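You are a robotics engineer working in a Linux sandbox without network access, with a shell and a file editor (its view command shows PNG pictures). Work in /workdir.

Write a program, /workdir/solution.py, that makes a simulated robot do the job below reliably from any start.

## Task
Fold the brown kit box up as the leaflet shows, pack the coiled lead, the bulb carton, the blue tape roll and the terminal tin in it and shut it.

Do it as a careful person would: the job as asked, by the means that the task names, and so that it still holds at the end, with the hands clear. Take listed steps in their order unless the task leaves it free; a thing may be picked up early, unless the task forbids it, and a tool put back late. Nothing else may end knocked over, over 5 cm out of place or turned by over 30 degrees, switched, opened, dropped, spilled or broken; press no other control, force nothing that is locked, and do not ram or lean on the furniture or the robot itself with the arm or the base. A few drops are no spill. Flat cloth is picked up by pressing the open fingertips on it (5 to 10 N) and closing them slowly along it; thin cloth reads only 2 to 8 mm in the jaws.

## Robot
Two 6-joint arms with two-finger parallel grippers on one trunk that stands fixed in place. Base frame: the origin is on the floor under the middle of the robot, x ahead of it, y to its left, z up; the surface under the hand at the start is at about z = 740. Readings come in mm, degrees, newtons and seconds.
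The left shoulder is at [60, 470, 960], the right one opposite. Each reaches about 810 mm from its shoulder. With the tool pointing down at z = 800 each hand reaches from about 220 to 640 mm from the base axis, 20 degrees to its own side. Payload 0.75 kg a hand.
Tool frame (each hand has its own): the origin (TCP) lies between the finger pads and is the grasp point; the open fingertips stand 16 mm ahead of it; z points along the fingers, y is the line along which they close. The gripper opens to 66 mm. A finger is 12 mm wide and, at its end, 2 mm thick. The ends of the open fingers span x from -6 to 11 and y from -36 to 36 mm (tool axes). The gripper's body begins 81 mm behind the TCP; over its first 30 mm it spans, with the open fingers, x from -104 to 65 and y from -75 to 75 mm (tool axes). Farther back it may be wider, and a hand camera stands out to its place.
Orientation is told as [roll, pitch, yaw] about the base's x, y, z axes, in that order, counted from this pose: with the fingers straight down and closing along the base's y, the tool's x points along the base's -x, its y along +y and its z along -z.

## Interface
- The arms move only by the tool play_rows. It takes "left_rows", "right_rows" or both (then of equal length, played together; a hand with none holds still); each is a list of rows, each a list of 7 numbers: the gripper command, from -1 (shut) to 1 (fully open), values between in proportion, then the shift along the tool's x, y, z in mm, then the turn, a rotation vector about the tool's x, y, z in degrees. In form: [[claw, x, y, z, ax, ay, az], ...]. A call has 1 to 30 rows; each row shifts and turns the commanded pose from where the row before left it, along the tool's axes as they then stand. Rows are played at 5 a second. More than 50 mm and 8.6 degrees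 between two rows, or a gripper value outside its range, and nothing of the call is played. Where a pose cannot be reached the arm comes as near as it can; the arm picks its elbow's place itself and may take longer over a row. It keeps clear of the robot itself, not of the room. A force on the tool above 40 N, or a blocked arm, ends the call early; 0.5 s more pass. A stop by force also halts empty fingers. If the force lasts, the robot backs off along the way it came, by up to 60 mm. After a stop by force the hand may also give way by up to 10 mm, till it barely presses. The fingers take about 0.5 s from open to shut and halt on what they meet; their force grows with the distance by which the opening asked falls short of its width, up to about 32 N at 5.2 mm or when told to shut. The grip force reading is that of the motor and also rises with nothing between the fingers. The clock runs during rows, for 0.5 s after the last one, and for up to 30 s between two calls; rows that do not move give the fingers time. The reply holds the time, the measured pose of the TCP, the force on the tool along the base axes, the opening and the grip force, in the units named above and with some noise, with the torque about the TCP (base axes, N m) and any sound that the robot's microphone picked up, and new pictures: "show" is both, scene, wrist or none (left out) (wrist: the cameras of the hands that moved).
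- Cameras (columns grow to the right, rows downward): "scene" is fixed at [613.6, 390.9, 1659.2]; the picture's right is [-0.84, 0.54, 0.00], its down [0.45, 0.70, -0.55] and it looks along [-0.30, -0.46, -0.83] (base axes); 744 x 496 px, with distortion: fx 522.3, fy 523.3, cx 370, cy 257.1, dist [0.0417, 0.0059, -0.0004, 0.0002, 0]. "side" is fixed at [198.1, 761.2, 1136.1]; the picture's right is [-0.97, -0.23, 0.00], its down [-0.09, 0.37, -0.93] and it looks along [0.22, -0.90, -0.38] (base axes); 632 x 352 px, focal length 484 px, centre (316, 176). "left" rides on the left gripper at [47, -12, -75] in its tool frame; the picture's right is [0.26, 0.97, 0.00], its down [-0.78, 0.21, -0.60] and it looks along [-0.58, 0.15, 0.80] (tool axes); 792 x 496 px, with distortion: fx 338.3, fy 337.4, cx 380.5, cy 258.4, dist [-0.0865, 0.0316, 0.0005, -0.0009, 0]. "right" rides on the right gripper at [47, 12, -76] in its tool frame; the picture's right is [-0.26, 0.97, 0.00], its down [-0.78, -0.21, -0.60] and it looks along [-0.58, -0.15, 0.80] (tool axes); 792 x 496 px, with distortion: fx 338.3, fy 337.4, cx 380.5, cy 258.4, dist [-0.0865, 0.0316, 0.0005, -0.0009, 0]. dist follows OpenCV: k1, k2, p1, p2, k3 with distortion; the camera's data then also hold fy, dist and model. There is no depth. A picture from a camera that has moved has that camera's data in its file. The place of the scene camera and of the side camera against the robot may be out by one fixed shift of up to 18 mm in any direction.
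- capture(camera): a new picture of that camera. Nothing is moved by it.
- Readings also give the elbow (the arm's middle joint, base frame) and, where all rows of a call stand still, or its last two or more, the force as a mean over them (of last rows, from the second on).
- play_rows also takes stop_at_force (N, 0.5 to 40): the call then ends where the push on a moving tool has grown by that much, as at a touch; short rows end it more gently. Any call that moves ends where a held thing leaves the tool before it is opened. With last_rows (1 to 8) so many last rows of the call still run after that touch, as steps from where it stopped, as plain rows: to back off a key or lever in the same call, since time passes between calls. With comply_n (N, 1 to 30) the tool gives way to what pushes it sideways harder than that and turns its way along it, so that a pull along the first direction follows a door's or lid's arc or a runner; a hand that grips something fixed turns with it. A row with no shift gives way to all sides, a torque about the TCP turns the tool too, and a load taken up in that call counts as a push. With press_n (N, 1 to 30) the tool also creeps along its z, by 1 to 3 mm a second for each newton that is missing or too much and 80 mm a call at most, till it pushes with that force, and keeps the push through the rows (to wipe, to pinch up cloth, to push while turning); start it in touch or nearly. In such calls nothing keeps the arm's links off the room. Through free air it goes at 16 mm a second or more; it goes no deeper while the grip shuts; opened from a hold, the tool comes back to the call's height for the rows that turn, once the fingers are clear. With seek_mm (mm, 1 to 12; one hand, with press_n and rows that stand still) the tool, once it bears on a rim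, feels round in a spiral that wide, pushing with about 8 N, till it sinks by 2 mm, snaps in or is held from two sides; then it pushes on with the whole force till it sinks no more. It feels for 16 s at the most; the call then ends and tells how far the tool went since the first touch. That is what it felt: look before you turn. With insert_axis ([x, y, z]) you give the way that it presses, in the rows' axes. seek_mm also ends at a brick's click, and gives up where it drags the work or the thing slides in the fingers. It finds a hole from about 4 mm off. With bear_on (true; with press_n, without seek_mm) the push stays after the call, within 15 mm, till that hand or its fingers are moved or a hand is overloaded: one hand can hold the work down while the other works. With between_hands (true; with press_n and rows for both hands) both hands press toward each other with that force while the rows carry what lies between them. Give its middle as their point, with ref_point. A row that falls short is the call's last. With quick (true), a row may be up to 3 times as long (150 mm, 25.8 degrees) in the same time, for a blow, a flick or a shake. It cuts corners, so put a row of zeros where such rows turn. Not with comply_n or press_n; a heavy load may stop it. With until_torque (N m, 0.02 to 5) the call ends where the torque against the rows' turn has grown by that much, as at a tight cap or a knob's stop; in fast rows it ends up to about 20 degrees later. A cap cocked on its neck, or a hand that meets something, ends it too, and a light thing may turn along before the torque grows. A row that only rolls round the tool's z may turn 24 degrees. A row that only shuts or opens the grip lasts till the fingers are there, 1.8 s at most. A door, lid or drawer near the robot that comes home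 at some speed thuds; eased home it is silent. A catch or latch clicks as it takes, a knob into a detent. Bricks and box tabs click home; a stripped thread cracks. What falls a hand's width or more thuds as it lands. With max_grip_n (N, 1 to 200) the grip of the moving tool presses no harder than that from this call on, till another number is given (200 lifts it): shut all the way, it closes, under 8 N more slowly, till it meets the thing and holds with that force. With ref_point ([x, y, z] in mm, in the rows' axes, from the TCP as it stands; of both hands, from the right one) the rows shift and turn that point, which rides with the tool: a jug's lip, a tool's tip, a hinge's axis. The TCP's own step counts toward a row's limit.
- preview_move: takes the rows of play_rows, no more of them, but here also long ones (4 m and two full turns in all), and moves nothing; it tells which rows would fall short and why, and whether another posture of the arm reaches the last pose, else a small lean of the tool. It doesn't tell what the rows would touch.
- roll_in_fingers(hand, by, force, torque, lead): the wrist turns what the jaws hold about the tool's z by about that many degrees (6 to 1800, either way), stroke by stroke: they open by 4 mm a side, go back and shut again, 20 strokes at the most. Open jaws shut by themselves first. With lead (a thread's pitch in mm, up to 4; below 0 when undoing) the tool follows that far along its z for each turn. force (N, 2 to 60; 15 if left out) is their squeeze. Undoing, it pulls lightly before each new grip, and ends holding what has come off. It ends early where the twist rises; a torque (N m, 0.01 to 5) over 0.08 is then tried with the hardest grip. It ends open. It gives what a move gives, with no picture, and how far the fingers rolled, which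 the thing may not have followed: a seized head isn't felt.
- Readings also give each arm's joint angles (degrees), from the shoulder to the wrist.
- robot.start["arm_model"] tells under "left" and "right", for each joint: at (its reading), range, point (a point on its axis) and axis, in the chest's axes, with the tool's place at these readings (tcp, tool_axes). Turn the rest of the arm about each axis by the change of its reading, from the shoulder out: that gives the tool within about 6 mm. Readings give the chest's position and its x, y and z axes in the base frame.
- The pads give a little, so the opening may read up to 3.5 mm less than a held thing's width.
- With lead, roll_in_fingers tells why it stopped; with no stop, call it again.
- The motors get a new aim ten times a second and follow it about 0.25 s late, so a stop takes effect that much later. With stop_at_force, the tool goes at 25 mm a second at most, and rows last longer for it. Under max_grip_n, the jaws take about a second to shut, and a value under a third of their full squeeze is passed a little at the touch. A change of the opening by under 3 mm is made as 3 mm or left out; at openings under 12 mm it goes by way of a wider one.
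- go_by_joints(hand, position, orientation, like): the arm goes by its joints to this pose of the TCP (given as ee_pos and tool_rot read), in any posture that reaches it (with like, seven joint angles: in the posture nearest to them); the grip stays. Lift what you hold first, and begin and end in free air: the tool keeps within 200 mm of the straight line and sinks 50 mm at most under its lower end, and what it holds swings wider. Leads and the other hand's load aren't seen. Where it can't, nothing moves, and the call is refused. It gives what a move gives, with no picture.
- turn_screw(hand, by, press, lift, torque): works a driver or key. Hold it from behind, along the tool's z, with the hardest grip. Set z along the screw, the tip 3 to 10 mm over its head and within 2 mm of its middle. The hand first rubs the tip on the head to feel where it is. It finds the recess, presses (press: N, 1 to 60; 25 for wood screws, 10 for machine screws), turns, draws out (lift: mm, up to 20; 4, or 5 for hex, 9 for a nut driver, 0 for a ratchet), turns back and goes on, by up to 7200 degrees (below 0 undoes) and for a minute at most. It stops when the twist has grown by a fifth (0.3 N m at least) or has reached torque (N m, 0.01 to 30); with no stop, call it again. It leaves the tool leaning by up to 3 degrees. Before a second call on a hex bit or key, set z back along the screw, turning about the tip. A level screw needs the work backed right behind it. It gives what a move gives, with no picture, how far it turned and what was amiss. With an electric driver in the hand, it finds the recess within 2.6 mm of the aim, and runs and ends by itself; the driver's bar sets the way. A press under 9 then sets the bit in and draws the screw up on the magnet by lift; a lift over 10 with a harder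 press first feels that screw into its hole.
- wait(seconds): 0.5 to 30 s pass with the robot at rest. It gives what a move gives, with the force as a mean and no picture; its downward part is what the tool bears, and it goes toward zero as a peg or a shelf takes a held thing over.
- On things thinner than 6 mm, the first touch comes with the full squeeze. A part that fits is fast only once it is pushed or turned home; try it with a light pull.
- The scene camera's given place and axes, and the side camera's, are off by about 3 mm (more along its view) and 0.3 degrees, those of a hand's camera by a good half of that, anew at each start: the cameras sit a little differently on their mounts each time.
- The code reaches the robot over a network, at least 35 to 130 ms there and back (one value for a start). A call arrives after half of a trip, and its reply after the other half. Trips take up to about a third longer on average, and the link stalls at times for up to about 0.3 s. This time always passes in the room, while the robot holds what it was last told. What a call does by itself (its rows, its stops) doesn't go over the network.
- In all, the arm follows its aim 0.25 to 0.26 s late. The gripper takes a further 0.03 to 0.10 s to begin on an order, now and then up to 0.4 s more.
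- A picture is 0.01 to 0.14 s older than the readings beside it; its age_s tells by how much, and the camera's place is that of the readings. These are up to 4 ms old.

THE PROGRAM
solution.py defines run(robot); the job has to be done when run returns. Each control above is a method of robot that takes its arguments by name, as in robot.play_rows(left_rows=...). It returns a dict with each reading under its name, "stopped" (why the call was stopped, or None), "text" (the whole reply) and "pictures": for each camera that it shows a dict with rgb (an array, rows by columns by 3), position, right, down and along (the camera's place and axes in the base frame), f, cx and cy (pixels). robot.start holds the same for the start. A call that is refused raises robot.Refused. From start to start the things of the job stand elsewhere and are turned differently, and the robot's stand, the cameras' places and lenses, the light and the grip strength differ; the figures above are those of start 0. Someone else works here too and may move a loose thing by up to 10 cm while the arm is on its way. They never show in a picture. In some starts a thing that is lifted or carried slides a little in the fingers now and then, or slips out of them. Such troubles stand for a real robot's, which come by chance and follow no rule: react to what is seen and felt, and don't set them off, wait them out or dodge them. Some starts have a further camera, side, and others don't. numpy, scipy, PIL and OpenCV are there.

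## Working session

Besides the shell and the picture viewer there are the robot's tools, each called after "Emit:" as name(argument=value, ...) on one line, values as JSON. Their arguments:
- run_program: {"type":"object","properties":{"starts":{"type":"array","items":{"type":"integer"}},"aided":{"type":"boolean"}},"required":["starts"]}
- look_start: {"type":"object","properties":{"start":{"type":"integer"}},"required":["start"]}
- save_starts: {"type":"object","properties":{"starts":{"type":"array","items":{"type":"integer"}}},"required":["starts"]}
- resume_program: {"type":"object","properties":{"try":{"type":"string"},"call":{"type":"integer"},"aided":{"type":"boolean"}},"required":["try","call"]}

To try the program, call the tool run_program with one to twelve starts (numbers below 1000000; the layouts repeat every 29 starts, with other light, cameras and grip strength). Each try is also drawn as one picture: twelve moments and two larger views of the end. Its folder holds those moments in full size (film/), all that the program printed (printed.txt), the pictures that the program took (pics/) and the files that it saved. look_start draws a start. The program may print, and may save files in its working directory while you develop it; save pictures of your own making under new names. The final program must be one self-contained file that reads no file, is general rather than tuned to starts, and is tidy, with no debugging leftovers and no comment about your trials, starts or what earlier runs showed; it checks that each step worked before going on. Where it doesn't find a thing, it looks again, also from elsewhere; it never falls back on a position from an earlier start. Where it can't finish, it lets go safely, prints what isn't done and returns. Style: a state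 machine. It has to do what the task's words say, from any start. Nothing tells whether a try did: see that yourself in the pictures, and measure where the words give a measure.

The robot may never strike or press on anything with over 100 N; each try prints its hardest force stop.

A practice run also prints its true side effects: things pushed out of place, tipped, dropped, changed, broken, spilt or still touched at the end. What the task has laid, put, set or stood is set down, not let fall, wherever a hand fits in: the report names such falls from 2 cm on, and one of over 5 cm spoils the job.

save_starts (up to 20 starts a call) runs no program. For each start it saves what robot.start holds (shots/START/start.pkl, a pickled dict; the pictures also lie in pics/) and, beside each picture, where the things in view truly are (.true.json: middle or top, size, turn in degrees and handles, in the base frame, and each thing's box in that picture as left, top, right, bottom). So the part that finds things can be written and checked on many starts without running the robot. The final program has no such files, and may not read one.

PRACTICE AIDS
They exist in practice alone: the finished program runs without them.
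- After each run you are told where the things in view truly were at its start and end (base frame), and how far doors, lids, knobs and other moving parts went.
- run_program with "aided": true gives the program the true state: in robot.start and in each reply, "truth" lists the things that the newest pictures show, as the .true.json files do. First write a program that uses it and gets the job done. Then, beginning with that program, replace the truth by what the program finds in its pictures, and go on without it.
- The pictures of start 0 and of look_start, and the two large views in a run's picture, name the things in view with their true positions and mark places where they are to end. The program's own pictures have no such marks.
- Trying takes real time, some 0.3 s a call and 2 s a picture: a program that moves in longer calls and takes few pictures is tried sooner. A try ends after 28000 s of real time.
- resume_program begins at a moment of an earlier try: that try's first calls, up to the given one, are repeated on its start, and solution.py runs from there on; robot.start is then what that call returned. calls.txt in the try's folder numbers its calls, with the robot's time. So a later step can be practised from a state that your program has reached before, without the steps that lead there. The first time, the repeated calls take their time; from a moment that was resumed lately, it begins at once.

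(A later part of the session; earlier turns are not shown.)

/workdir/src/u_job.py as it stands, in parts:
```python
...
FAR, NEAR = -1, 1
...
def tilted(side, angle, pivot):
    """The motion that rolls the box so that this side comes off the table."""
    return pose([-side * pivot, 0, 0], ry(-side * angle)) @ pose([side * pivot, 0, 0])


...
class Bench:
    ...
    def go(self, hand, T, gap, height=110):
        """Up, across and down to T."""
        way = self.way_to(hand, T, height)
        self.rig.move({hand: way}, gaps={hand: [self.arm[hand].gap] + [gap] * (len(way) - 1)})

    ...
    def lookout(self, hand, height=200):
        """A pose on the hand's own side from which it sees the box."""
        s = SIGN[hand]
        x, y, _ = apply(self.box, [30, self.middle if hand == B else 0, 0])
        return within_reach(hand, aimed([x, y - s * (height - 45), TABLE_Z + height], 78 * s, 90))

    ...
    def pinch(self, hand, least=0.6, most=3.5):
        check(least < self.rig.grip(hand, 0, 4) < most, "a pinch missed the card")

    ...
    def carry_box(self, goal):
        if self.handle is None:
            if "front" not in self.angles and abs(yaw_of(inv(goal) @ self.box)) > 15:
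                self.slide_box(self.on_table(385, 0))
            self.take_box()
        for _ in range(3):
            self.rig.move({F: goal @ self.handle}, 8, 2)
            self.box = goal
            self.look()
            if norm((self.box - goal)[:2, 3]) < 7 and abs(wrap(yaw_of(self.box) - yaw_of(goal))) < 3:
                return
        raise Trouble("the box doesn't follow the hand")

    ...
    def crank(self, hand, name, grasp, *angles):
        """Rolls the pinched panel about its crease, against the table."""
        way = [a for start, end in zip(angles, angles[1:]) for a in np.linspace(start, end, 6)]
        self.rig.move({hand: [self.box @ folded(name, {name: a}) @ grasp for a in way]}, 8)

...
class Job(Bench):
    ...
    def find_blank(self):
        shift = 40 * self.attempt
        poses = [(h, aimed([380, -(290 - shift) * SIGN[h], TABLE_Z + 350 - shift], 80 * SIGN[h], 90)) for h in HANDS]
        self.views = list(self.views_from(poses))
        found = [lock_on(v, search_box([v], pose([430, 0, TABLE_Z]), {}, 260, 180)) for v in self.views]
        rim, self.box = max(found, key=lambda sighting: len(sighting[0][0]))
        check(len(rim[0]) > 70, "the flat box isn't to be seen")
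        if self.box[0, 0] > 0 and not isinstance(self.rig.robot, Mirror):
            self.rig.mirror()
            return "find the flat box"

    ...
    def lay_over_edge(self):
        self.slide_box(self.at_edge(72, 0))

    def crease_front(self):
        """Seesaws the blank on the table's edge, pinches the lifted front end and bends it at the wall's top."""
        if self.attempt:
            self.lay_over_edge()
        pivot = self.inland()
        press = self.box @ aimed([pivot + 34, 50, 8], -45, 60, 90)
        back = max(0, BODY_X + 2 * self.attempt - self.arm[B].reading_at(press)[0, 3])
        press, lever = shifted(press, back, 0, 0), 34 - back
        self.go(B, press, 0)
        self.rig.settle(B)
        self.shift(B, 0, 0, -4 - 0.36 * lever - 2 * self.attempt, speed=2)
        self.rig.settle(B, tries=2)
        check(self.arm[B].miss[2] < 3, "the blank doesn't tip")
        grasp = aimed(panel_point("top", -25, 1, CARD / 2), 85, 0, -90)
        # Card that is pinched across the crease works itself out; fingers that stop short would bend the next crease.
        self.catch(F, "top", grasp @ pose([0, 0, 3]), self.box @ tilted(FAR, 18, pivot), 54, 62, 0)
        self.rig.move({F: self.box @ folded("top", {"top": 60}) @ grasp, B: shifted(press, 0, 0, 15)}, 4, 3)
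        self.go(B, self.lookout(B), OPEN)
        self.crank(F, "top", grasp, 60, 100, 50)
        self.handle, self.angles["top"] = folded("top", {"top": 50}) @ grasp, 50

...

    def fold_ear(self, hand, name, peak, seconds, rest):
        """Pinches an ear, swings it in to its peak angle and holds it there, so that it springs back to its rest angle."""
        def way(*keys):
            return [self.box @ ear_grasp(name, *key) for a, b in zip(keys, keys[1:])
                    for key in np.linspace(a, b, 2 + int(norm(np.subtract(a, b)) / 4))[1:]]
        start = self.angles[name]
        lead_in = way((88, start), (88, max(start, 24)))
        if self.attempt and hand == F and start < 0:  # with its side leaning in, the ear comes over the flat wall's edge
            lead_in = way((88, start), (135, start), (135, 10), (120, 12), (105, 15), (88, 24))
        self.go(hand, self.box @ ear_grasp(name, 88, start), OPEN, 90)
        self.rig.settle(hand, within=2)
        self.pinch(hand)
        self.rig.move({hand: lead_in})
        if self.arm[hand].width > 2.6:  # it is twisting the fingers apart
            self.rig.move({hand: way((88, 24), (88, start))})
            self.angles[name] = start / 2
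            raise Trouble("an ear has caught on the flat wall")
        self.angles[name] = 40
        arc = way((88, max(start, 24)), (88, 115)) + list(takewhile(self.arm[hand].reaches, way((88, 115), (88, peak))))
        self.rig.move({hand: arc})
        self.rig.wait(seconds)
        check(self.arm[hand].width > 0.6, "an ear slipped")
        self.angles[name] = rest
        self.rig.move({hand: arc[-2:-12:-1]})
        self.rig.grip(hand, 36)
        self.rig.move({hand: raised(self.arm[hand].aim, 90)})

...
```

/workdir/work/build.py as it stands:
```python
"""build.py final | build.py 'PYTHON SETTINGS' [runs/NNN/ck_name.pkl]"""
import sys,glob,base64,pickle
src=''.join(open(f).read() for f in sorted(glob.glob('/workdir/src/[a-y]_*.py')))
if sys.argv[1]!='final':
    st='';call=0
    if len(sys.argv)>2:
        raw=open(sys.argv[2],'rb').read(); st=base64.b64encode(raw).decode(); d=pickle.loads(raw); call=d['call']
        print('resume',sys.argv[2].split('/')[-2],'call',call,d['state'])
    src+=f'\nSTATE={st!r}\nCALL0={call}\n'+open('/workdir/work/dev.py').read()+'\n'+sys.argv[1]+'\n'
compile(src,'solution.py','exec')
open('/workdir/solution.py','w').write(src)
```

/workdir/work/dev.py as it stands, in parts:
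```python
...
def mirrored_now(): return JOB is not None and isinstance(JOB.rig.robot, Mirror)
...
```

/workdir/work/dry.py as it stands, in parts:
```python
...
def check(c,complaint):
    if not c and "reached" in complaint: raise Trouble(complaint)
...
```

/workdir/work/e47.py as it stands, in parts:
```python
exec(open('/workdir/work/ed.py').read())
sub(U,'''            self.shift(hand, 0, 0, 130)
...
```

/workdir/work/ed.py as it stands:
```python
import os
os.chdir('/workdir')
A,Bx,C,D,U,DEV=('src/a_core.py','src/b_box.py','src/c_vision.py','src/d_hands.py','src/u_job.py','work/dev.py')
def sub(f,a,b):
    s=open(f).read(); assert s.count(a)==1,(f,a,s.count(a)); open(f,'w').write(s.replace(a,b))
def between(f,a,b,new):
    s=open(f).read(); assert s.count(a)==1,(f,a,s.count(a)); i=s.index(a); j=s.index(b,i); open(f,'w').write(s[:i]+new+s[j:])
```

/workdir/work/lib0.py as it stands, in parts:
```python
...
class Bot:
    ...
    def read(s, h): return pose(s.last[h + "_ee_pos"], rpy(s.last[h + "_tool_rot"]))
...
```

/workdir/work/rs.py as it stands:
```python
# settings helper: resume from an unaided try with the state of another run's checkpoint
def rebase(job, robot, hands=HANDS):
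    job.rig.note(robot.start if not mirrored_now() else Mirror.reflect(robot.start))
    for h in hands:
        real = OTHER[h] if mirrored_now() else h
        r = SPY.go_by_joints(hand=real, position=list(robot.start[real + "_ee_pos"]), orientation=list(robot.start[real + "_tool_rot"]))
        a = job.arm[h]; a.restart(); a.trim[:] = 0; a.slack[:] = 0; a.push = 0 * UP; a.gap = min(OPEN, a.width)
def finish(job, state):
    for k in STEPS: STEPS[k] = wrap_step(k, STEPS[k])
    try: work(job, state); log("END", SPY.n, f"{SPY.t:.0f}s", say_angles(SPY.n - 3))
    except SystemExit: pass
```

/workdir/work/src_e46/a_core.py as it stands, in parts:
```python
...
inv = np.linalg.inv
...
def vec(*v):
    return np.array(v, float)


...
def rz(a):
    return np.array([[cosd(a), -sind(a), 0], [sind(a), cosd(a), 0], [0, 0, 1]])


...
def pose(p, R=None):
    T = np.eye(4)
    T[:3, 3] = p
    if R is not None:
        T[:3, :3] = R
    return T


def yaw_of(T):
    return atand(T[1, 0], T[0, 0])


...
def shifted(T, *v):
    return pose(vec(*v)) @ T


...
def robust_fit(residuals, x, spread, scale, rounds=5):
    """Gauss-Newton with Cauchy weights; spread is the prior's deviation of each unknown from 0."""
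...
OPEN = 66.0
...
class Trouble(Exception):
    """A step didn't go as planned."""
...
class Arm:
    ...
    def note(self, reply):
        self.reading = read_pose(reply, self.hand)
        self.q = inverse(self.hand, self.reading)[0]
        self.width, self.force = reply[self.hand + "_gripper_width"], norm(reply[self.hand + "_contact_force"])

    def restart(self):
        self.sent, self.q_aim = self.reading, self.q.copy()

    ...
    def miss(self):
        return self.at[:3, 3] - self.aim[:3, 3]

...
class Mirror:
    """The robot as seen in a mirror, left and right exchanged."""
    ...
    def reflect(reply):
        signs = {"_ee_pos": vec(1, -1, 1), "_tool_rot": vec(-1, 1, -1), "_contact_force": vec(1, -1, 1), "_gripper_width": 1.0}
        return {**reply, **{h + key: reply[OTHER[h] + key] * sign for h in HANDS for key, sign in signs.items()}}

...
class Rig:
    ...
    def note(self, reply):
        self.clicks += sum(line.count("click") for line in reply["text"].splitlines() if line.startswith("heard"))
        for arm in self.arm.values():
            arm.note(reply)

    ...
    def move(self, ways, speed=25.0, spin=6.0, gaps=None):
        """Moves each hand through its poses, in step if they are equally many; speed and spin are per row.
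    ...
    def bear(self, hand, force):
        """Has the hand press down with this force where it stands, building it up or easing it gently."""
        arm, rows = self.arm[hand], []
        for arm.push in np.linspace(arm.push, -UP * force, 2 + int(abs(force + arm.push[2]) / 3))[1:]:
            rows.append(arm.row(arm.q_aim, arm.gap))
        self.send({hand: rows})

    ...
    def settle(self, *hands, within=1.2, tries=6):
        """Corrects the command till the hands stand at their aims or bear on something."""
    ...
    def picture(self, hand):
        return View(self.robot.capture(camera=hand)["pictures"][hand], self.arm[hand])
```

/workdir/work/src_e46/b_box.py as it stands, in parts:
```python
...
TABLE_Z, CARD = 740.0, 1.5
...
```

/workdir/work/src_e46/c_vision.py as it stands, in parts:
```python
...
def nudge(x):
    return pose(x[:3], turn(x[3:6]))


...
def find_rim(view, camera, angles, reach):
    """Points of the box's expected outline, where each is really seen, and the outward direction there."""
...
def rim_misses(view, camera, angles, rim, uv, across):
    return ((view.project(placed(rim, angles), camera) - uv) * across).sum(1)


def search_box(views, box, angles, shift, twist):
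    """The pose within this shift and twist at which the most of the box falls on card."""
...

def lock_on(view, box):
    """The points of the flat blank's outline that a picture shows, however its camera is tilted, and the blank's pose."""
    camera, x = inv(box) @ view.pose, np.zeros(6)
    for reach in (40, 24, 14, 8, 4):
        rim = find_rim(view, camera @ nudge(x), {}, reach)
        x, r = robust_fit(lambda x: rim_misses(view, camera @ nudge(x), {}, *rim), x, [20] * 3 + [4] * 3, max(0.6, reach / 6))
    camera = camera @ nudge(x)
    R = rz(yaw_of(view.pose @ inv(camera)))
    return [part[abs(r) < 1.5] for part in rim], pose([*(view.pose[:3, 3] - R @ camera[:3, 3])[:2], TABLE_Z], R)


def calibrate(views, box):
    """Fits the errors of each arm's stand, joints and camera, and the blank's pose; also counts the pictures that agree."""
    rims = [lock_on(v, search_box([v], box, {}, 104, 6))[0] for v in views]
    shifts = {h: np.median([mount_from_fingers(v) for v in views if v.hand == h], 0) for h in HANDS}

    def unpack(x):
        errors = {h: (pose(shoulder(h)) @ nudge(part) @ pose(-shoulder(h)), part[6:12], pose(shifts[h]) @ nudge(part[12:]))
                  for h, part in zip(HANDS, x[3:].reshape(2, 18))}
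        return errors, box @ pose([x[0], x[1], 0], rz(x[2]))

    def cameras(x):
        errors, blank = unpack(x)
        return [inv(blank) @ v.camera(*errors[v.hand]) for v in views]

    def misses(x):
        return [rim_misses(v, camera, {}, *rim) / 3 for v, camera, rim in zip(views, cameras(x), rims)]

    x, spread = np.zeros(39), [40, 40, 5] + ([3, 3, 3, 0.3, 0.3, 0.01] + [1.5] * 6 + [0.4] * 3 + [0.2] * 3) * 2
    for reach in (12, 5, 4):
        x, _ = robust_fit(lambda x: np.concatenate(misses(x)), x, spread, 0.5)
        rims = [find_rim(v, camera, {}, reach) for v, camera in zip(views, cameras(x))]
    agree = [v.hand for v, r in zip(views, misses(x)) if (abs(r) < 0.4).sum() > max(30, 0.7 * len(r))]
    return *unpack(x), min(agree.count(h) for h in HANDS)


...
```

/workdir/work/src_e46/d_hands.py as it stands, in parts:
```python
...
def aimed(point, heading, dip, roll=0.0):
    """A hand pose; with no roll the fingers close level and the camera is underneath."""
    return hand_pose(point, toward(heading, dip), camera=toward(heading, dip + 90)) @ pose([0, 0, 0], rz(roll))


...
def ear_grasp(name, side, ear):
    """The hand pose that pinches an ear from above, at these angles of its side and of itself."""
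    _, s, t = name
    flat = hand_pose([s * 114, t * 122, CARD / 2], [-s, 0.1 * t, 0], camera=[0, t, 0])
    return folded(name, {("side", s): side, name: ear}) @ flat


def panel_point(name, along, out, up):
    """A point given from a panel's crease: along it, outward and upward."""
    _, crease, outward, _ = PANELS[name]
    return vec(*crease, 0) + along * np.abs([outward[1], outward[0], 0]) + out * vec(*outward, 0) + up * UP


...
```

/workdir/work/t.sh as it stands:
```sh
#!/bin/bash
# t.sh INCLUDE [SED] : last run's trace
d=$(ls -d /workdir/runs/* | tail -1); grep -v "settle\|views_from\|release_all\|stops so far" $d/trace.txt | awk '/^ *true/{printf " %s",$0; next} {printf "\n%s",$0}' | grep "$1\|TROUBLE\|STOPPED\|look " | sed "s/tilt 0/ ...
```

View /workdir/work/a.png

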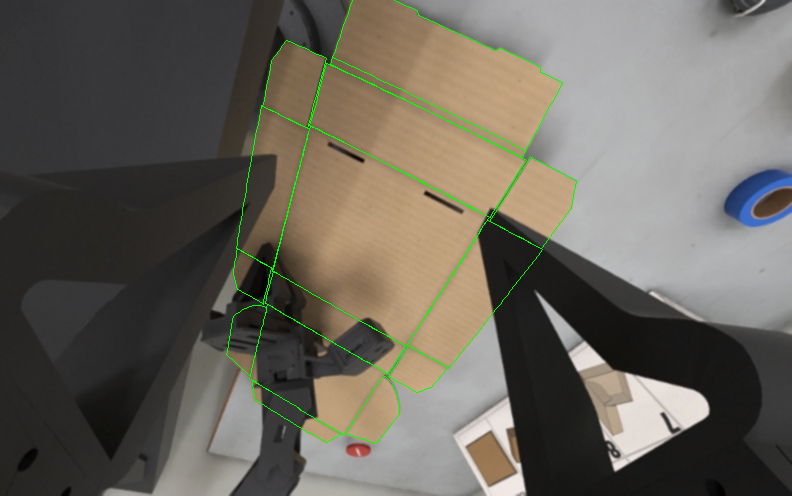

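```bash
cd /workdir; cp -r src work/src_e47; cat > work/e48.py <<'EOF'
exec(open('/workdir/work/ed.py').read())
between(C,'def lock_on(view, box):','def calibrate(','''def lock_on(view, box):
    """The points of the flat blank's outline that a picture shows, and its pose there, which may be tilted."""
    camera, x = inv(box) @ view.pose, np.zeros(6)
    for reach in (40, 24, 14, 8, 4):
        rim = find_rim(view, camera @ nudge(x), {}, reach)
        x, r = robust_fit(lambda x: rim_misses(view, camera @ nudge(x), {}, *rim), x, [20] * 3 + [4] * 3, max(0.6, reach / 6))
    return [part[abs(r) < 1.5] for part in rim], view.pose @ inv(camera @ nudge(x))


def levelled(box, view):
    """The pose on the table of a blank that seems tilted because the camera is."""
    R = rz(yaw_of(box))
    return pose([*(view.pose[:3, 3] - R @ (inv(box) @ view.pose)[:3, 3])[:2], TABLE_Z], R)


''')
sub(U,'''        found = [lock_on(v, search_box([v], pose([430, 0, TABLE_Z]), {}, 260, 180)) for v in self.views]
        rim, self.box = max(found, key=lambda sighting: len(sighting[0][0]))
        check(len(rim[0]) > 70, "the flat box isn't to be seen")
''','''        found = [(*lock_on(v, search_box([v], pose([430, 0, TABLE_Z]), {}, 260, 180)), v) for v in self.views]
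        rim, box, view = max(found, key=lambda sighting: len(sighting[0][0]))
        check(len(rim[0]) > 70, "the flat box isn't to be seen")
        self.box = levelled(box, view)
''')
sub(U,'''        if self.attempt:
            self.lay_over_edge()
        pivot''','''        if self.angles.get("top", 0) > 35:
            return
        if self.attempt:
            self.lay_over_edge()
        pivot''')
sub(U,'''        grasp = aimed(panel_point("top", -25, 1, CARD / 2), 85, 0, -90)
''','''        tipped = self.box @ tilted(FAR, 18, pivot)
        rim, seen = lock_on(self.rig.picture(F), tipped)
        if len(rim[0]) > 60:  # it may have slid on the edge
            slide = pose([*(inv(tipped) @ seen)[:2, 3], 0], rz(yaw_of(inv(tipped) @ seen)))
            self.box, tipped = self.box @ slide, tipped @ slide
        grasp, self.unsure = aimed(panel_point("top", -25, 1, CARD / 2), 85, 0, -90), ["front"]
''')
sub(U,'''grasp @ pose([0, 0, 3]), self.box @ tilted(FAR, 18, pivot), 54, 62, 0)''','''grasp @ pose([0, 0, 3]), tipped, 54, 62, 0)''')
sub(U,'''        self.go(B, self.lookout(B), OPEN)
        self.crank(F, "top"''','''        check(self.arm[F].miss[2] < 10, "the wrong crease gives")
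        self.go(B, self.lookout(B), OPEN)
        self.crank(F, "top"''')
sub(U,'''if "front" not in self.angles and abs(''','''if self.angles.get("front", 0) < 25 and abs(''')
between(U,'    def fold_ear(self, hand, name, peak, seconds, rest):','        self.angles[name] = 40\n','''    def lead_ear_in(self, name):
        """One finger holds the flat wall down while the other sweeps an ear in over its edge; it ends between them."""
        def pivoted(ear, gap):
            R = ear_grasp(name, 100, ear)[:3, :3]
            return self.box @ pose(vec(name[1] * 64, -123, CARD) + R[:, 1] * np.sign(R[2, 1]) * gap / 2, R)
        keys = [(-20, 60), (-20, 42), (-10, 30), (0, 21), (12, 12)]
        self.go(F, shifted(pivoted(*keys[0]), 0, 0, 12), keys[0][1], 90)
        self.rig.settle(F, within=2)
        self.rig.move({F: pivoted(*keys[0])}, 6)
        self.rig.bear(F, 7 + self.attempt)
        self.rig.move({F: [pivoted(*key) for key in keys[1:]]}, 2, 3, {F: [gap for _, gap in keys[1:]]})
        self.rig.bear(F, 0)
        self.angles[name] = 24
        self.rig.move({F: self.box @ ear_grasp(name, 88, 24)}, 8)

    def fold_ear(self, hand, name, peak, seconds, rest):
        """Pinches an ear, swings it in to its peak angle and holds it there, so that it springs back to its rest angle."""
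        def way(start, end):
            return [self.box @ ear_grasp(name, 88, a) for a in np.linspace(start, end, 2 + int(abs(end - start) / 4))[1:]]
        if hand == F and self.angles[name] < 20:
            self.lead_ear_in(name)
        else:
            self.go(hand, self.box @ ear_grasp(name, 88, self.angles[name]), OPEN, 90)
        self.rig.settle(hand, within=2)
        self.pinch(hand, most=7)
        start = self.angles[name]
        self.rig.move({hand: way(start, max(start, 30))})
        if self.arm[hand].width > 2.6:  # it is twisting the fingers apart
            self.rig.move({hand: way(30, 0)})
            self.angles[name] = -10
            raise Trouble("an ear has caught on the flat wall")
''')
sub(U,'''        arc = way((88, max(start, 24)), (88, 115)) + list(takewhile(self.arm[hand].reaches, way((88, 115), (88, peak))))''',
'''        arc = way(max(start, 30), 115) + list(takewhile(self.arm[hand].reaches, way(115, peak)))''')
s=open('work/rs.py').read().replace('        a = job.arm[h]; a.restart()','        job.rig.note(r if not mirrored_now() else Mirror.reflect(r)); a = job.arm[h]; a.restart()')
open('work/rs.py','w').write(s)
EOF
python3 work/e48.py; cat work/dry.py | head -40; cd work; CLEAR=0 python3 dry.py 0 | tail -8; sed -n 200,216p ../runs/072_start116/calls.txt
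```

```text
"""dry.py STARTS...: runs the job's plan against an ideal robot with true positions; reports reach failures and clearances"""
import sys,os,pickle,glob,json
os.makedirs('/tmp/dry',exist_ok=True); os.chdir('/tmp/dry')
src=''.join(open(f).read() for f in sorted(glob.glob('/workdir/src/[a-y]_*.py')))+'\nSTATE=""\nCALL0=0\n'+open('/workdir/work/dev.py').read()+open('/workdir/work/geom.py').read()
src+='''
DRY=True
class Fake:
    class Refused(Exception): pass
    def __init__(s,start): s.start=start; s.r=dict(start,text="heard: click"); s.r.pop("truth"); s.T={h:read_pose(start,h)@inv(TIP) for h in HANDS}; s.gap={h:66 for h in HANDS}; s.t=0
    def reply(s):
        for h in HANDS:
            s.r[h+'_ee_pos']=s.T[h][:3,3].tolist(); s.r[h+'_tool_rot']=Rotation.from_matrix(s.T[h][:3,:3]@np.diag([-1.,1,-1])).as_euler('xyz',degrees=True).tolist(); s.r[h+'_gripper_width']=s.gap[h]
        s.r['stopped']=None; s.r["time_s"]=s.t; s.r["text"]="heard: click" if "latch" in callers() else ""; return dict(s.r)
    def play_rows(s,**kw):
        n=max(len(kw.get(h+'_rows',[])) for h in HANDS); s.t+=0.2*n+0.7; worst={}
        for i in range(n):
            for h in HANDS:
                if h+'_rows' in kw:
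                    r=kw[h+'_rows'][i]; assert norm(r[1:4])<50 and norm(r[4:])<8.6,r
                    s.T[h]=s.T[h]@pose(r[1:4],turn(r[4:])); s.gap[h]=(r[0]+1)*33
            for h in HANDS:
                if h+'_rows' in kw and FOOT is not None and JOB.edge is not None and not {"carry_item"}&set(callers()):
                    P=apply(s.T[h]@TIP,np.vstack([p for p,_ in hand_model(h,s.gap[h]).values()])); P=P[P[:,2]<TABLE_Z+36]
                    FOOT.append((callers()[0],P[::5]))
            for h,o in (HANDS,HANDS[::-1]):
                if h+'_rows' in kw and (i%3==1 or i==n-1) and CLEAR:
                    near=norm((s.T[h]-s.T[o])[:3,3])<330
                    for w,k,d in clear(h,s.T[h]@TIP,s.gap[h],other=(o,s.T[o]@TIP,s.gap[o]) if near else None,edge=EDGE,limit=4):
                        if not (w=='table' and k[0]=='f'): worst[h[0]+'.'+k+'~'+w]=min(d,worst.get(h[0]+'.'+k+'~'+w,99))
        if worst: log('   DRY','.'.join(callers()),{k:float(v) for k,v in worst.items()})
        return s.reply()
    def wait(s,seconds): s.t+=seconds; return s.reply()
Rig.picture=lambda rig,h: None
Arm.friction_and_sag=lambda s,q:(np.full(6,1e-3),np.zeros(6))
Arm.STIFFNESS=np.full(6,1e3)
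def check(c,complaint):
    if not c and "reached" in complaint: raise Trouble(complaint)
def find_blank(job):
    job.box=true_pose("brown kit box")
    list(job.views_from([(h, aimed([380, -290 * SIGN[h], TABLE_Z + 350], 80 * SIGN[h], 90)) for h in HANDS])); job.views=[]
200 397.0 s play_rows
201 407.7 s wait
202 411.7 s play_rows
203 413.1 s play_rows
204 414.4 s play_rows
205 417.2 s play_rows
206 417.3 s capture
207 420.6 s play_rows
208 420.7 s capture
209 427.6 s play_rows
210 428.5 s play_rows
211 429.7 s play_rows
212 431.2 s play_rows
213 434.2 s play_rows
214 436.4 s play_rows
215 437.9 s play_rows
216 443.5 s waitTraceback (most recent call last):
  File "/workdir/work/dry.py", line 57, in <module>
    G['run'](G['Fake'](st)); print('start',i)
    ~~~~~~~~^^^^^^^^^^^^^^^
  File "solution.py", line 1817, in run
  File "solution.py", line 1674, in work
    def abbr(k): return k if isinstance(k, str) else k[0][0].upper() + "fn"[k[1] > 0] + ("" if len(k) < 3 else "FB"[k[2] > 0])
                                                 ^^^^^^^^^^^^^^^^^
  File "solution.py", line 1791, in wrapped
    except SystemExit: pass
                    ^^^^^^^
  File "solution.py", line 1327, in crease_front
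    def raise_panel(self, name, station, along, heading, peak=100):
                    ^^^^^^^^^^^^^^^^^^^^^^^^^^^^^^^^^^^^
  File "solution.py", line 656, in lock_on
    camera, x = inv(box) @ view.pose, np.zeros(6)
                           ^^^^^^^^^
AttributeError: 'NoneType' object has no attribute 'pose'
```

```bash
cd /workdir; sed -i 's/^Rig.picture=lambda rig,h: None/Rig.picture=lambda rig,h: None\nlock_on=lambda v,b: ([np.zeros(0)],b)/' work/dry.py; cd work; CLEAR=1 python3 dry.py 0 | tail -3;  grep "ear\|TROUBLE\|END" /tmp/dry/dev.txt | cut -c1-220; cd ..; python3 work/build.py "$(cat work/rs.py)
CALL0=208
SNAP={'fold_ear'}
STOP='fold the back ears in'
HALT=True
def run(robot):
    job, state = begin(robot); rebase(job, robot); job.look(*SIDES); finish(job, state)
" runs/073_start116/ck_09.pkl
```

```text
   DRY roll_in.rock_wall {'l.rail~other.cam': 8.1}
   DRY roll_in.rock_wall.grip {'l.rail~other.cam': 8.1}
END 449 1257s  lead [ 108.9 -248.4] carton [ 195.6 -350.8] roll [  18.  -301.6] tin [-178.2  338.1]
[07 @96 262s] raise the near side
[09 @128 366s] fold the front ears in
   DRY fold_ears.fold_ear.lead_ear_in.go {'l.dummy~other.dummy': 6.5}
   DRY fold_ears.fold_ear.lead_ear_in {'l.dummy~other.dummy': 9.8}
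   DRY fold_ears.fold_ear.lead_ear_in.bear {'l.dummy~other.dummy': 9.8}
   DRY fold_ears.fold_ear.lead_ear_in {'l.dummy~other.dummy': 9.4}
   DRY fold_ears.fold_ear.lead_ear_in.go {'l.dummy~other.dummy': 6.5}
   DRY fold_ears.fold_ear.lead_ear_in {'l.dummy~other.dummy': 9.8}
   DRY fold_ears.fold_ear.lead_ear_in.bear {'l.dummy~other.dummy': 9.8}
   DRY fold_ears.fold_ear.lead_ear_in {'l.dummy~other.dummy': 9.4}
[10 @173 480s] fold the back ears in
[13 @304 837s] raise the near wing
END 449 1257s  lead [ 108.9 -248.4] carton [ 195.6 -350.8] roll [  18.  -301.6] tin [-178.2  338.1]
resume 073_start116 call 208 fold the front ears in
```

Emit:
resume_program(try="072_start116", call=208, aided=true)

```text
start 116: the program ran to its end; ended at 560 s after 90 calls; force stops 0; side effects: none; picture: runs/079_start116/film.png
truly, at the start (base frame, mm): brown kit box middle [415.0, -107.0, 741.0], turned 154.0 degrees; coiled lead middle [426.0, 163.0, 750.0], turned -48.0 degrees; brown kit box inside top [415.0, -108.0, 742.0], turned 154.0 degrees; bulb carton middle [394.0, 294.0, 754.0], turned -151.0 degrees; blue tape roll middle [532.0, 172.0, 749.0], turned 97.0 degrees; terminal tin middle [427.0, -490.0, 750.0], turned -125.0 degrees; brown kit box right front ear middle [363.0, 43.0, 741.0], turned to -0.0 degrees (shut 90.0, open 0.0); brown kit box inner wall middle [489.0, 46.0, 741.0], turned to -0.0 degrees (shut 90.0, open 0.0); brown kit box wall top middle [476.0, 20.0, 741.0], turned to -0.0 degrees (shut 90.0, open 0.0); brown kit box right back ear middle [266.0, -159.0, 741.0], turned to 0.0 degrees (shut 90.0, open 0.0); brown kit box right side middle [314.0, -58.0, 741.0], turned to 0.0 degrees (shut 90.0, open 0.0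); brown kit box front wall middle [464.0, -6.0, 741.0], turned to -0.0 degrees (shut 90.0, open 0.0); brown kit box back wall middle [367.0, -208.0, 741.0], turned to -0.0 degrees (shut 90.0, open 0.0); brown kit box right lid wing middle [226.0, -264.0, 741.0], turned to 0.0 degrees (shut 90.0, open 0.0); brown kit box lid middle [320.0, -305.0, 741.0], turned to -0.0 degrees (shut 90.0, open 0.0); brown kit box left back ear middle [468.0, -256.0, 741.0], turned to 0.0 degrees (shut 90.0, open 0.0)
truly, at the end (base frame, mm): brown kit box middle [385.0, 6.0, 741.0], turned -177.0 degrees; coiled lead middle [526.0, 390.0, 750.0], turned -15.0 degrees; brown kit box inside top [385.0, 5.0, 742.0], turned -177.0 degrees; bulb carton middle [437.0, 379.0, 754.0], turned -136.0 degrees; blue tape roll middle [580.0, 317.0, 749.0], turned 113.0 degrees; terminal tin middle [427.0, -490.0, 750.0], turned -125.0 degrees; brown kit box right front ear middle [322.0, 90.0, 768.0], turned to 82.6 degrees (shut 90.0, open 0.0); brown kit box right back ear middle [296.0, -109.0, 767.0], turned to -14.6 degrees (shut 90.0, open 0.0); brown kit box inner wall middle [376.0, 175.0, 753.0], turned to -0.5 degrees (shut 90.0, open 0.0); brown kit box wall top middle [377.0, 147.0, 745.0], turned to 14.4 degrees (shut 90.0, open 0.0); brown kit box left front ear middle [439.0, 97.0, 769.0], turned to 79.5 degrees (shut 90.0, open 0.0); brown kit box front wall middle [379.0, 118.0, 742.0], turned to 2.6 degrees (shut 90.0, open 0.0); brown kit box back wall middle [391.0, -106.0, 741.0], turned to -0.0 degrees (shut 90.0, open 0.0); brown kit box lid middle [396.0, -213.0, 741.0], turned to -0.0 degrees (shut 90.0, open 0.0); brown kit box right lid wing middle [294.0, -222.0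, 741.0], turned to 0.1 degrees (shut 90.0, open 0.0); brown kit box left back ear middle [496.0, -93.0, 766.0], turned to -39.0 degrees (shut 90.0, open 0.0)
truly, parts that move: brown kit box right front ear turns from 90 (shut) to 0 (open) degrees: -0 at the start, -31.7 to 141.7 on the way, 82.6 at the end; brown kit box inner wall turns from 90 (shut) to 0 (open) degrees: -0 at the start, -1.2 to 2.1 on the way, -0.5 at the end; brown kit box wall top turns from 90 (shut) to 0 (open) degrees: -0 at the start, -0.3 to 56.2 on the way, 14.4 at the end; brown kit box right back ear turns from 90 (shut) to 0 (open) degrees: 0 at the start, -31.6 to 0 on the way, -14.6 at the end; brown kit box right side turns from 90 (shut) to 0 (open) degrees: 0 at the start, -11.8 to 149 on the way, 88.3 at the end; brown kit box front wall turns from 90 (shut) to 0 (open) degrees: -0 at the start, -0.2 to 8.3 on the way, 2.6 at the end; brown kit box back wall turns from 90 (shut) to 0 (open) degrees: -0 at the start, -0.4 to 4.7 on the way, -0 at the end; brown kit box right lid wing turns from 90 (shut) to 0 (open) degrees: 0 at the start, 0 to 0.1 on the way, 0.1 at the end
```

```bash
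cd /workdir; bash work/t.sh "fold_ear"; cat work/geom.py | head -50
```

```text
 look 214: moved [-3.7 -3. 0.4] err [-3.2 -1.7 -0.7] Sf~95 Sn~88 ['404/0.006', '404/0.006'] | Sf=90? Sn=89? EfF=-36 EnF=-15 EfB=-39 EnB=-15 front=3 top=44
 215 fold_ears.hold.go | B [ 3.2 53.9 10.3] m[ 3.2 3.9 -6.2] w0.0
 219 fold_ears.hold | B [-0.5 48.7 3.5] m[-0.5 -1.3 2. ] w0.0
 220 fold_ears.hold.bear | B [-1.3 47.8 3.1] m[-1.3 -2.2 1.6] w0.0
 221 fold_ears.flatten_front.go | F [ 1.9 -148.6 27.3] m[ 1.9 -2.5 -4.4] w0.0
 222 fold_ears.flatten_front | F [ 2. -169.2 2.2] m[2. 1. 2.6] w0.0
 223 fold_ears.flatten_front.bear | F [ 1.9 -169.2 2.1] m[1.9 1. 2.5] w0.0
 225 fold_ears.flatten_front.let_up.bear | F [ 1.8 -169.1 2.1] m[1.8 1. 2.5] w0.0
 226 fold_ears.flatten_front.let_up.shift | F [ 1.8 -170.1 15.7] m[ 1.8 0. -3.9] w0.0
 227 fold_ears.fold_ear.lead_ear_in.go | F [ -88.8 -116.5 10.5] m[ 2.9 -3.7 -7.9] w60.0 true [ 1.2 -0.2 -0.3] Sf=95 Sn=88 EfF=-36 EnF=-15? EfB=-39 EnB=-15 top=15
 233 fold_ears.fold_ear.lead_ear_in | F [ -92.1 -111.7 7.6] m[-0.4 1. 1.2] w60.2 true [ 1.2 -0.2 -0.3] Sf=95 Sn=88 EfF=-36 EnF=-15? EfB=-39 EnB=-15 top=15
 235 fold_ears.fold_ear.lead_ear_in.bear | F [ -92. -111.8 7.3] m[-0.3 0.9 0.9] w59.8 true [ 1.2 -0.2 -0.3] Sf=95 Sn=88 EfF=-36 EnF=-15? EfB=-39 EnB=-15 top=15
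 237 fold_ears.fold_ear.lead_ear_in | F [ -71.6 -128.2 3.3] m[-1.8 -4. 0.8] w12.3 true [ 4.1 -2.2 2.7] Sf=100 Sn=88 EfF=6 EnF=-15? EfB=-39 EnB=-15 top=8
 239 fold_ears.fold_ear.lead_ear_in.bear | F [ -70.3 -129. 3.5] m[-0.5 -4.8 1. ] w11.8 true [ 5.1 -2.3 2.7] Sf=98 Sn=88 EfF=7 EnF=-15? EfB=-39 EnB=-15 top=9
 241 fold_ears.fold_ear.lead_ear_in | F [ -69.9 -121.4 24.1] m[ 1.3 -2.8 -5. ] w11.8 true [ 5.1 -2.3 2.7] Sf=93 Sn=88 EfF=10 EnF=-15? EfB=-39 EnB=-15 top=14
 245 fold_ears.fold_ear.pinch.grip | F [ -71.5 -116.1 29.3] m[-0.3 2.5 0.2] w1.3 true [ 5.1 -2.3 2.7] Sf=88 Sn=88 EfF=21 EnF=-15? EfB=-39 EnB=-15 top=14
 247 fold_ears.fold_ear | F [ -68.3 -114.6 29.1] m[-0.8 2.1 -0.1] w1.3 true [ 5.1 -2.3 2.7] Sf=88 Sn=88 EfF=27 EnF=-15? EfB=-39 EnB=-15 top=15
 249 fold_ears.fold_ear | F [-69.2 -64.5 30.4] m[ -7.3 -12.1 1. ] w1.4 true [ 2.2 -0.2 1.7] Sf=84 Sn=88 EfF=136 EnF=-15? EfB=-39 EnB=-15 top=15
 252 fold_ears.fold_ear | F [-56.2 -81.2 30.4] m[-7.3 -7.8 0.6] w1.3 true [ 4.1 -1.2 2.7] Sf=86 Sn=88 EfF=102 EnF=-15 EfB=-39 EnB=-15 front=3 top=15
 254 fold_ears.fold_ear.grip | F [-48. -77. 30.5] m[ 0.9 -3.5 0.7] w36.3 true [ 4.1 -1.2 2.7] Sf=86 Sn=88 EfF=83 EnF=-15 EfB=-39 EnB=-15 front=3 top=15
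 256 fold_ears.fold_ear | F [-47.9 -76.2 85.2] m[ 1. -2.8 -4.8] w36.3 true [ 4.1 -1.2 2.7] Sf=86 Sn=88 EfF=80 EnF=-15? EfB=-39 EnB=-15 front=3 top=15
 258 fold_ears.flatten_front.go | F [ 3.8 -148.8 28.2] m[ 3.8 -2.7 -3.5] w0.0
 259 fold_ears.flatten_front | F [ 2.4 -170.7 2. ] m[ 2.4 -0.5 2.4] w0.0
 260 fold_ears.flatten_front.bear | F [ 2.3 -170.7 1.9] m[ 2.3 -0.6 2.3] w0.0
 262 fold_ears.flatten_front.let_up.bear | F [ 2.2 -170.7 1.9] m[ 2.2 -0.6 2.3] w0.0
 263 fold_ears.flatten_front.let_up.shift | F [ 0.4 -169. 18.3] m[ 0.4 1.2 -1.2] w0.0
 264 fold_ears.fold_ear.lead_ear_in.go | F [ 94.1 -116.3 15.1] m[ 2.3 -3.6 -3.3] w59.5 true [ 4.1 -1.2 2.7] Sf=86 Sn=88 EfF=80 EnF=-15 EfB=-39 EnB=-15 top=14
 268 fold_ears.fold_ear.lead_ear_in | F [ 91.6 -112.7 7.8] m[-0.1 0. 1.4] w59.4 true [ 4.1 -1.2 2.7] Sf=86 Sn=88 EfF=80 EnF=-15 EfB=-39 EnB=-15 top=14
 270 fold_ears.fold_ear.lead_ear_in.bear | F [ 91.3 -112.4 7.5] m[-0.5 0.4 1.1] w58.9 true [ 4.1 -1.2 2.7] Sf=86 Sn=88 EfF=80 EnF=-15 EfB=-39 EnB=-15 top=14
 272 fold_ears.fold_ear.lead_ear_in | F [ 77.2 -121.7 3.2] m[7.4 2.6 0.7] w12.6 true [ 3.2 -0.2 1.7] Sf=86 Sn=99 EfF=80 EnF=9 EfB=-39 EnB=-15 top=5
 274 fold_ears.fold_ear.lead_ear_in.bear | F [ 76.8 -121.9 3.7] m[7. 2.4 1.2] w12.2 true [ 2.1 -1.2 1.7] Sf=86 Sn=97 EfF=80 EnF=10 EfB=-39 EnB=-15 top=8
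 276 fold_ears.fold_ear.lead_ear_in | F [ 74.2 -120.3 25.2] m[ 3. -1.8 -3.9] w11.8 true [ 2.1 -1.2 1.7] Sf=86 Sn=88 EfF=80 EnF=16 EfB=-39 EnB=-15 top=14
 280 fold_ears.fold_ear.pinch.grip | F [ 71.2 -118.3 29.7] m[-0. 0.3 0.7] w1.3 true [ 2.1 -1.2 1.7] Sf=86 Sn=88 EfF=80 EnF=26 EfB=-39 EnB=-15 top=14
 282 fold_ears.fold_ear | F [ 67.4 -116.9 30.6] m[-0.2 -0.1 1.4] w1.3 true [ 2.1 -1.2 1.7] Sf=86 Sn=88 EfF=80 EnF=32 EfB=-39 EnB=-15 top=14
 284 fold_ears.fold_ear | F [ 62. -50.6 30.3] m[0. 1.8 0.9] w1.3 true [ 2.1 -1.2 1.7] Sf=86 Sn=87 EfF=80 EnF=141 EfB=-39 EnB=-15 top=14
 287 fold_ears.fold_ear | F [ 47.5 -73.4 30.2] m[-1.4 0.1 0.4] w1.4 true [ 2.1 -1.2 1.7] Sf=86 Sn=88 EfF=80 EnF=104 EfB=-39 EnB=-15 top=14
 289 fold_ears.fold_ear.grip | F [ 49.9 -78.2 28.6] m[ 1. -4.7 -1.2] w36.5 true [ 2.1 -1.2 1.7] Sf=86 Sn=88 EfF=80 EnF=83 EfB=-39 EnB=-15 top=14
 291 fold_ears.fold_ear | F [ 48.5 -76.7 87.3] m[-0.4 -3.2 -2.7] w36.5 true [ 2.1 -1.2 1.7] Sf=86 Sn=88 EfF=80 EnF=83 EfB=-39 EnB=-15 top=14
 293 fold_ears.let_up.bear | B [-1.7 47. 3.3] m[-1.7 -3. 1.8] w0.0
 294 fold_ears.let_up.shift | B [ 1.6 49. 20.1] m[ 1.6 -1. -1.4] w0.0
 look 298: moved [-0.4 -3.4 1.5] err [-2.6 -2.1 -0.2] ['336/0.007'] | Sf=86 Sn=88 EfF=80 EnF=83 EfB=-39 EnB=-15 front=3 top=14
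"""offline clearance model (needs src loaded)"""
from scipy.spatial import ConvexHull
def _box(x0,x1,y0,y1,z0,z1): return np.array([[x,y,z] for x in (x0,x1) for y in (y0,y1) for z in (z0,z1)],float)
def hand_parts(hand,gap):
    g=gap/2; parts={}
    for s in (1,-1):
        parts['f%+d'%s]=np.array([(x,s*(g+y),z) for x,y,z in [(-6,0,0),(4,0,0),(-6,1.5,0),(4,1.5,0),(-29,2,-62),(20,2,-62),(-29,28,-62),(20,28,-62),(-23,2,-88),(15,2,-88),(-23,28,-88),(15,28,-88)]],float)
    parts['rail']=_box(-32,15,-75,75,-118,-88)
    c=-12 if hand=='left' else 12
    parts['cam']=np.vstack([_box(40,61,c-11,c+11,-110,-87),_box(15,40,c-5,c+5,-106,-98)])
    parts['dummy']=np.vstack([_box(-108,-60,-24,24,-155,-108),_box(-60,-40,-17,17,-150,-120)])
    parts['body']=_box(-44,22,-25,25,-235,-118)
    return parts
def cloud(V,step=5.0):
    H=ConvexHull(V); out=[]
    for tri in H.simplices:
        a,b,c=V[tri]; n=int(max(norm(a-b),norm(b-c),norm(c-a))/step)+1
        i,j=np.meshgrid(range(n+1),range(n+1)); m=i+j<=n
        out.append(a+(b-a)*i[m][:,None]/n+(c-a)*j[m][:,None]/n)
    P=np.vstack(out); _,k=np.unique(np.round(P/ (step*0.6)),axis=0,return_index=True)
    return np.vstack([V,P[k]])
_C={}
def hand_model(hand,gap):
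    key=(hand,round(gap))
    if key not in _C:
        parts=hand_parts(hand,round(gap)); _C[key]={k:(cloud(V,3 if k[0]=='f' else 7),ConvexHull(V).equations) for k,V in parts.items()}
    return _C[key]
def sd_convex(P,eq): return (P@eq[:,:3].T+eq[:,3]).max(1)
def panel_cloud(name,step=3.0):
    if name not in _C:
        poly=np.array(PANELS[name][3],np.float32); lo,hi=poly.min(0),poly.max(0)
        P=[(x,y) for x in np.arange(lo[0],hi[0],step) for y in np.arange(lo[1],hi[1],step) if cv2.pointPolygonTest(poly,(float(x),float(y)),False)>0]
        for a,b in zip(poly,np.roll(poly,1,0)): P+=list(np.linspace(a,b,int(norm(a-b)/2)+2))
        _C[name]=np.column_stack([np.array(P),np.full(len(P),0.75)])
    return _C[name]
PLAT=ConvexHull(_box(-300,180,-700,700,790,833)).equations
def table_eq(edge): return ConvexHull(_box(edge,900,-700,900,700,740)).equations
LEAF=ConvexHull([(x,y,z) for x,z in ((650,740),(720,1005),(850,740)) for y in (-380,120)]).equations
def clear(hand,T,gap,box=None,angles=None,other=None,edge=240,limit=6.0):
    """all (what, part, distance) under limit"""
    out=[]; M=hand_model(hand,gap); Ti=inv(T); tab=table_eq(edge)
    for k,(P,eq) in M.items():
        W=apply(T,P)
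        for n,e in (('table',tab),('plat',PLAT),('leaf',LEAF)):
            d=sd_convex(W,e).min()
            if d<limit: out.append((n,k,round(d,1)))
        if other is not None:
            oh,oT,og=other; Q=apply(inv(oT),W)
            for ok,(_,oe) in hand_model(oh,og).items():
                d=sd_convex(Q,oe).min()
```

```bash
cd /workdir; python3 - <<'EOF'
exec(open('/workdir/work/ed.py').read())
sub(U,'R = ear_grasp(name, 100, ear)[:3, :3]','R = ear_grasp(name, 93, ear)[:3, :3]')
sub(U,'vec(name[1] * 64, -123, CARD)','vec(name[1] * 57, -123, CARD)')
sub(U,'keys = [(-20, 60), (-20, 42), (-10, 30), (0, 21), (12, 12)]','keys = [(-20, OPEN), (-20, 48), (-10, 38), (0, 29), (12, 14)]')
sub(U,'12), keys[0][1], 90)','12), OPEN, 90)')
EOF
python3 work/build.py "$(cat work/rs.py)
CALL0=208
SNAP={'lead_ear_in'}
STOP='fold the back ears in'
HALT=True
def run(robot):
    job, state = begin(robot); rebase(job, robot); job.look(*SIDES); finish(job, state)
" runs/073_start116/ck_09.pkl
```

```text
resume 073_start116 call 208 fold the front ears in
```

Emit:
resume_program(try="072_start116", call=208, aided=true)

```text
start 116: the program ran to its end; ended at 558 s after 78 calls; force stops 0; side effects: none; picture: runs/080_start116/film.png
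truly, at the start (base frame, mm): brown kit box middle [415.0, -107.0, 741.0], turned 154.0 degrees; coiled lead middle [426.0, 163.0, 750.0], turned -48.0 degrees; brown kit box inside top [415.0, -108.0, 742.0], turned 154.0 degrees; bulb carton middle [394.0, 294.0, 754.0], turned -151.0 degrees; blue tape roll middle [532.0, 172.0, 749.0], turned 97.0 degrees; terminal tin middle [427.0, -490.0, 750.0], turned -125.0 degrees; brown kit box right front ear middle [363.0, 43.0, 741.0], turned to -0.0 degrees (shut 90.0, open 0.0); brown kit box inner wall middle [489.0, 46.0, 741.0], turned to -0.0 degrees (shut 90.0, open 0.0); brown kit box wall top middle [476.0, 20.0, 741.0], turned to -0.0 degrees (shut 90.0, open 0.0); brown kit box right back ear middle [266.0, -159.0, 741.0], turned to 0.0 degrees (shut 90.0, open 0.0); brown kit box right side middle [314.0, -58.0, 741.0], turned to 0.0 degrees (shut 90.0, open 0.0); brown kit box front wall middle [464.0, -6.0, 741.0], turned to -0.0 degrees (shut 90.0, open 0.0); brown kit box back wall middle [367.0, -208.0, 741.0], turned to -0.0 degrees (shut 90.0, open 0.0); brown kit box right lid wing middle [226.0, -264.0, 741.0], turned to 0.0 degrees (shut 90.0, open 0.0); brown kit box lid middle [320.0, -305.0, 741.0], turned to -0.0 degrees (shut 90.0, open 0.0); brown kit box left back ear middle [468.0, -256.0, 741.0], turned to 0.0 degrees (shut 90.0, open 0.0)
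truly, at the end (base frame, mm): brown kit box middle [387.0, 7.0, 741.0], turned -178.0 degrees; coiled lead middle [526.0, 390.0, 750.0], turned -15.0 degrees; brown kit box inside top [387.0, 6.0, 742.0], turned -178.0 degrees; bulb carton middle [437.0, 379.0, 754.0], turned -136.0 degrees; blue tape roll middle [580.0, 317.0, 749.0], turned 113.0 degrees; terminal tin middle [427.0, -490.0, 750.0], turned -125.0 degrees; brown kit box right front ear middle [326.0, 91.0, 768.0], turned to 81.9 degrees (shut 90.0, open 0.0); brown kit box right back ear middle [298.0, -107.0, 767.0], turned to -14.6 degrees (shut 90.0, open 0.0); brown kit box inner wall middle [380.0, 175.0, 753.0], turned to -0.4 degrees (shut 90.0, open 0.0); brown kit box wall top middle [381.0, 148.0, 745.0], turned to 14.5 degrees (shut 90.0, open 0.0); brown kit box left front ear middle [441.0, 96.0, 768.0], turned to 82.3 degrees (shut 90.0, open 0.0); brown kit box front wall middle [382.0, 119.0, 742.0], turned to 2.7 degrees (shut 90.0, open 0.0); brown kit box back wall middle [392.0, -105.0, 741.0], turned to 0.0 degrees (shut 90.0, open 0.0); brown kit box lid middle [396.0, -212.0, 741.0], turned to -0.0 degrees (shut 90.0, open 0.0); brown kit box right lid wing middle [294.0, -220.0, 741.0], turned to 0.1 degrees (shut 90.0, open 0.0); brown kit box left back ear middle [496.0, -93.0, 767.0], turned to -39.0 degrees (shut 90.0, open 0.0)
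truly, parts that move: brown kit box right front ear turns from 90 (shut) to 0 (open) degrees: -0 at the start, -14.7 to 140.5 on the way, 81.9 at the end; brown kit box inner wall turns from 90 (shut) to 0 (open) degrees: -0 at the start, -1.3 to 0.9 on the way, -0.4 at the end; brown kit box wall top turns from 90 (shut) to 0 (open) degrees: -0 at the start, -0 to 44 on the way, 14.5 at the end; brown kit box right back ear turns from 90 (shut) to 0 (open) degrees: 0 at the start, -14.7 to 0 on the way, -14.6 at the end; brown kit box right side turns from 90 (shut) to 0 (open) degrees: 0 at the start, 0 to 92.1 on the way, 88.6 at the end; brown kit box front wall turns from 90 (shut) to 0 (open) degrees: -0 at the start, -0.1 to 3.2 on the way, 2.7 at the end; brown kit box back wall turns from 90 (shut) to 0 (open) degrees: -0 at the start, -0 to 0.4 on the way, 0 at the end; brown kit box right lid wing turns from 90 (shut) to 0 (open) degrees: 0 at the start, 0 to 0.1 on the way, 0.1 at the end
```

```bash
cd /workdir; bash work/t.sh "fold_ear[.]" 's/E.B=-[0-9]*?*//g; s/fold_ears.fold_ear//'
```

```text
 look 214: moved [-3.6 -2.9 0.4] err [-3.1 -1.6 -0.7] Sf~95 Sn~88 ['411/0.007', '411/0.007'] | Sf=90? Sn=89? EfF=-36 EnF=-15 front=3 top=44
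 227 .lead_ear_in.go | F [ -83.6 -113.5 8.4] m[ 4.4 -1.8 -6.7] w65.9 true [-1. -1.3 -0.3] Sf=95 Sn=88 EfF=-36 EnF=-15? top=15
 232 .lead_ear_in | F [ -89.1 -111.8 4. ] m[-1.1 -0. 0.9] w65.9 true [-1. -1.3 -0.3] Sf=95 Sn=88 EfF=-36 EnF=-15? top=15
 234 .lead_ear_in.bear | F [ -89.1 -111.8 3.8] m[-1.1 -0. 0.7] w65.9 true [-1. -1.3 -0.3] Sf=95 Sn=88 EfF=-36 EnF=-15? top=15
 236 .lead_ear_in | F [ -66.7 -127.6 2.3] m[-2.8 -3.2 0.5] w13.6 true [-0. -2.3 0.7] Sf=94 Sn=88 EfF=24 EnF=-15 top=15
 238 .lead_ear_in.bear | F [ -65.4 -128.7 2.6] m[-1.5 -4.2 0.8] w13.8 true [-0. -2.3 0.7] Sf=94 Sn=88 EfF=25 EnF=-15 top=15
 240 .lead_ear_in | F [ -70.4 -121.2 24.6] m[ 0.8 -2.6 -4.4] w13.9 true [-0. -2.3 0.7] Sf=89 Sn=88 EfF=21 EnF=-15 top=15
 246 .pinch.grip | F [ -73.6 -120.6 29. ] m[-2.4 -2. -0.1] w1.4
 251 .grip | F [-46. -77.5 26.7] m[ 3. -4. -3.1] w36.3
 259 .lead_ear_in.go | F [ 91. -114.9 10.1] m[ 3. -3.2 -5. ] w65.9 true [-0. -2.3 0.7] Sf=88 Sn=88 EfF=82 EnF=-15 top=14
 263 .lead_ear_in | F [ 87.2 -111.7 4.2] m[-0.8 0. 1. ] w65.9 true [-0. -2.3 0.7] Sf=88 Sn=88 EfF=82 EnF=-15 top=14
 265 .lead_ear_in.bear | F [ 86.8 -111.2 3.9] m[-1.1 0.5 0.7] w65.6 true [-0. -2.3 0.7] Sf=88 Sn=88 EfF=82 EnF=-15 top=14
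 267 .lead_ear_in | F [ 63.4 -126. 2.6] m[-0.4 -1.5 0.8] w13.8 true [-0. -2.3 0.7] Sf=88 Sn=92 EfF=82 EnF=21 top=14
 269 .lead_ear_in.bear | F [ 64.1 -126.3 3.2] m[ 0.3 -1.8 1.4] w13.9 true [-0. -2.3 0.7] Sf=88 Sn=92 EfF=82 EnF=20 top=14
 271 .lead_ear_in | F [ 72.2 -120.9 25.5] m[ 1. -2.3 -3.5] w13.8 true [-0. -2.3 0.7] Sf=88 Sn=87 EfF=82 EnF=13 top=14
 274 .pinch.grip | F [ 70.5 -118.8 29.1] m[-0.7 -0.2 0.1] w1.4
 279 .grip | F [ 49.6 -78.4 26.9] m[ 0.7 -4.9 -2.9] w36.3
 look 286: moved [-3.1 -4.2 0.8] err [-3. -1.8 0.1] ['356/0.006'] | Sf=88 Sn=89 EfF=82 EnF=82 front=3 top=14
```

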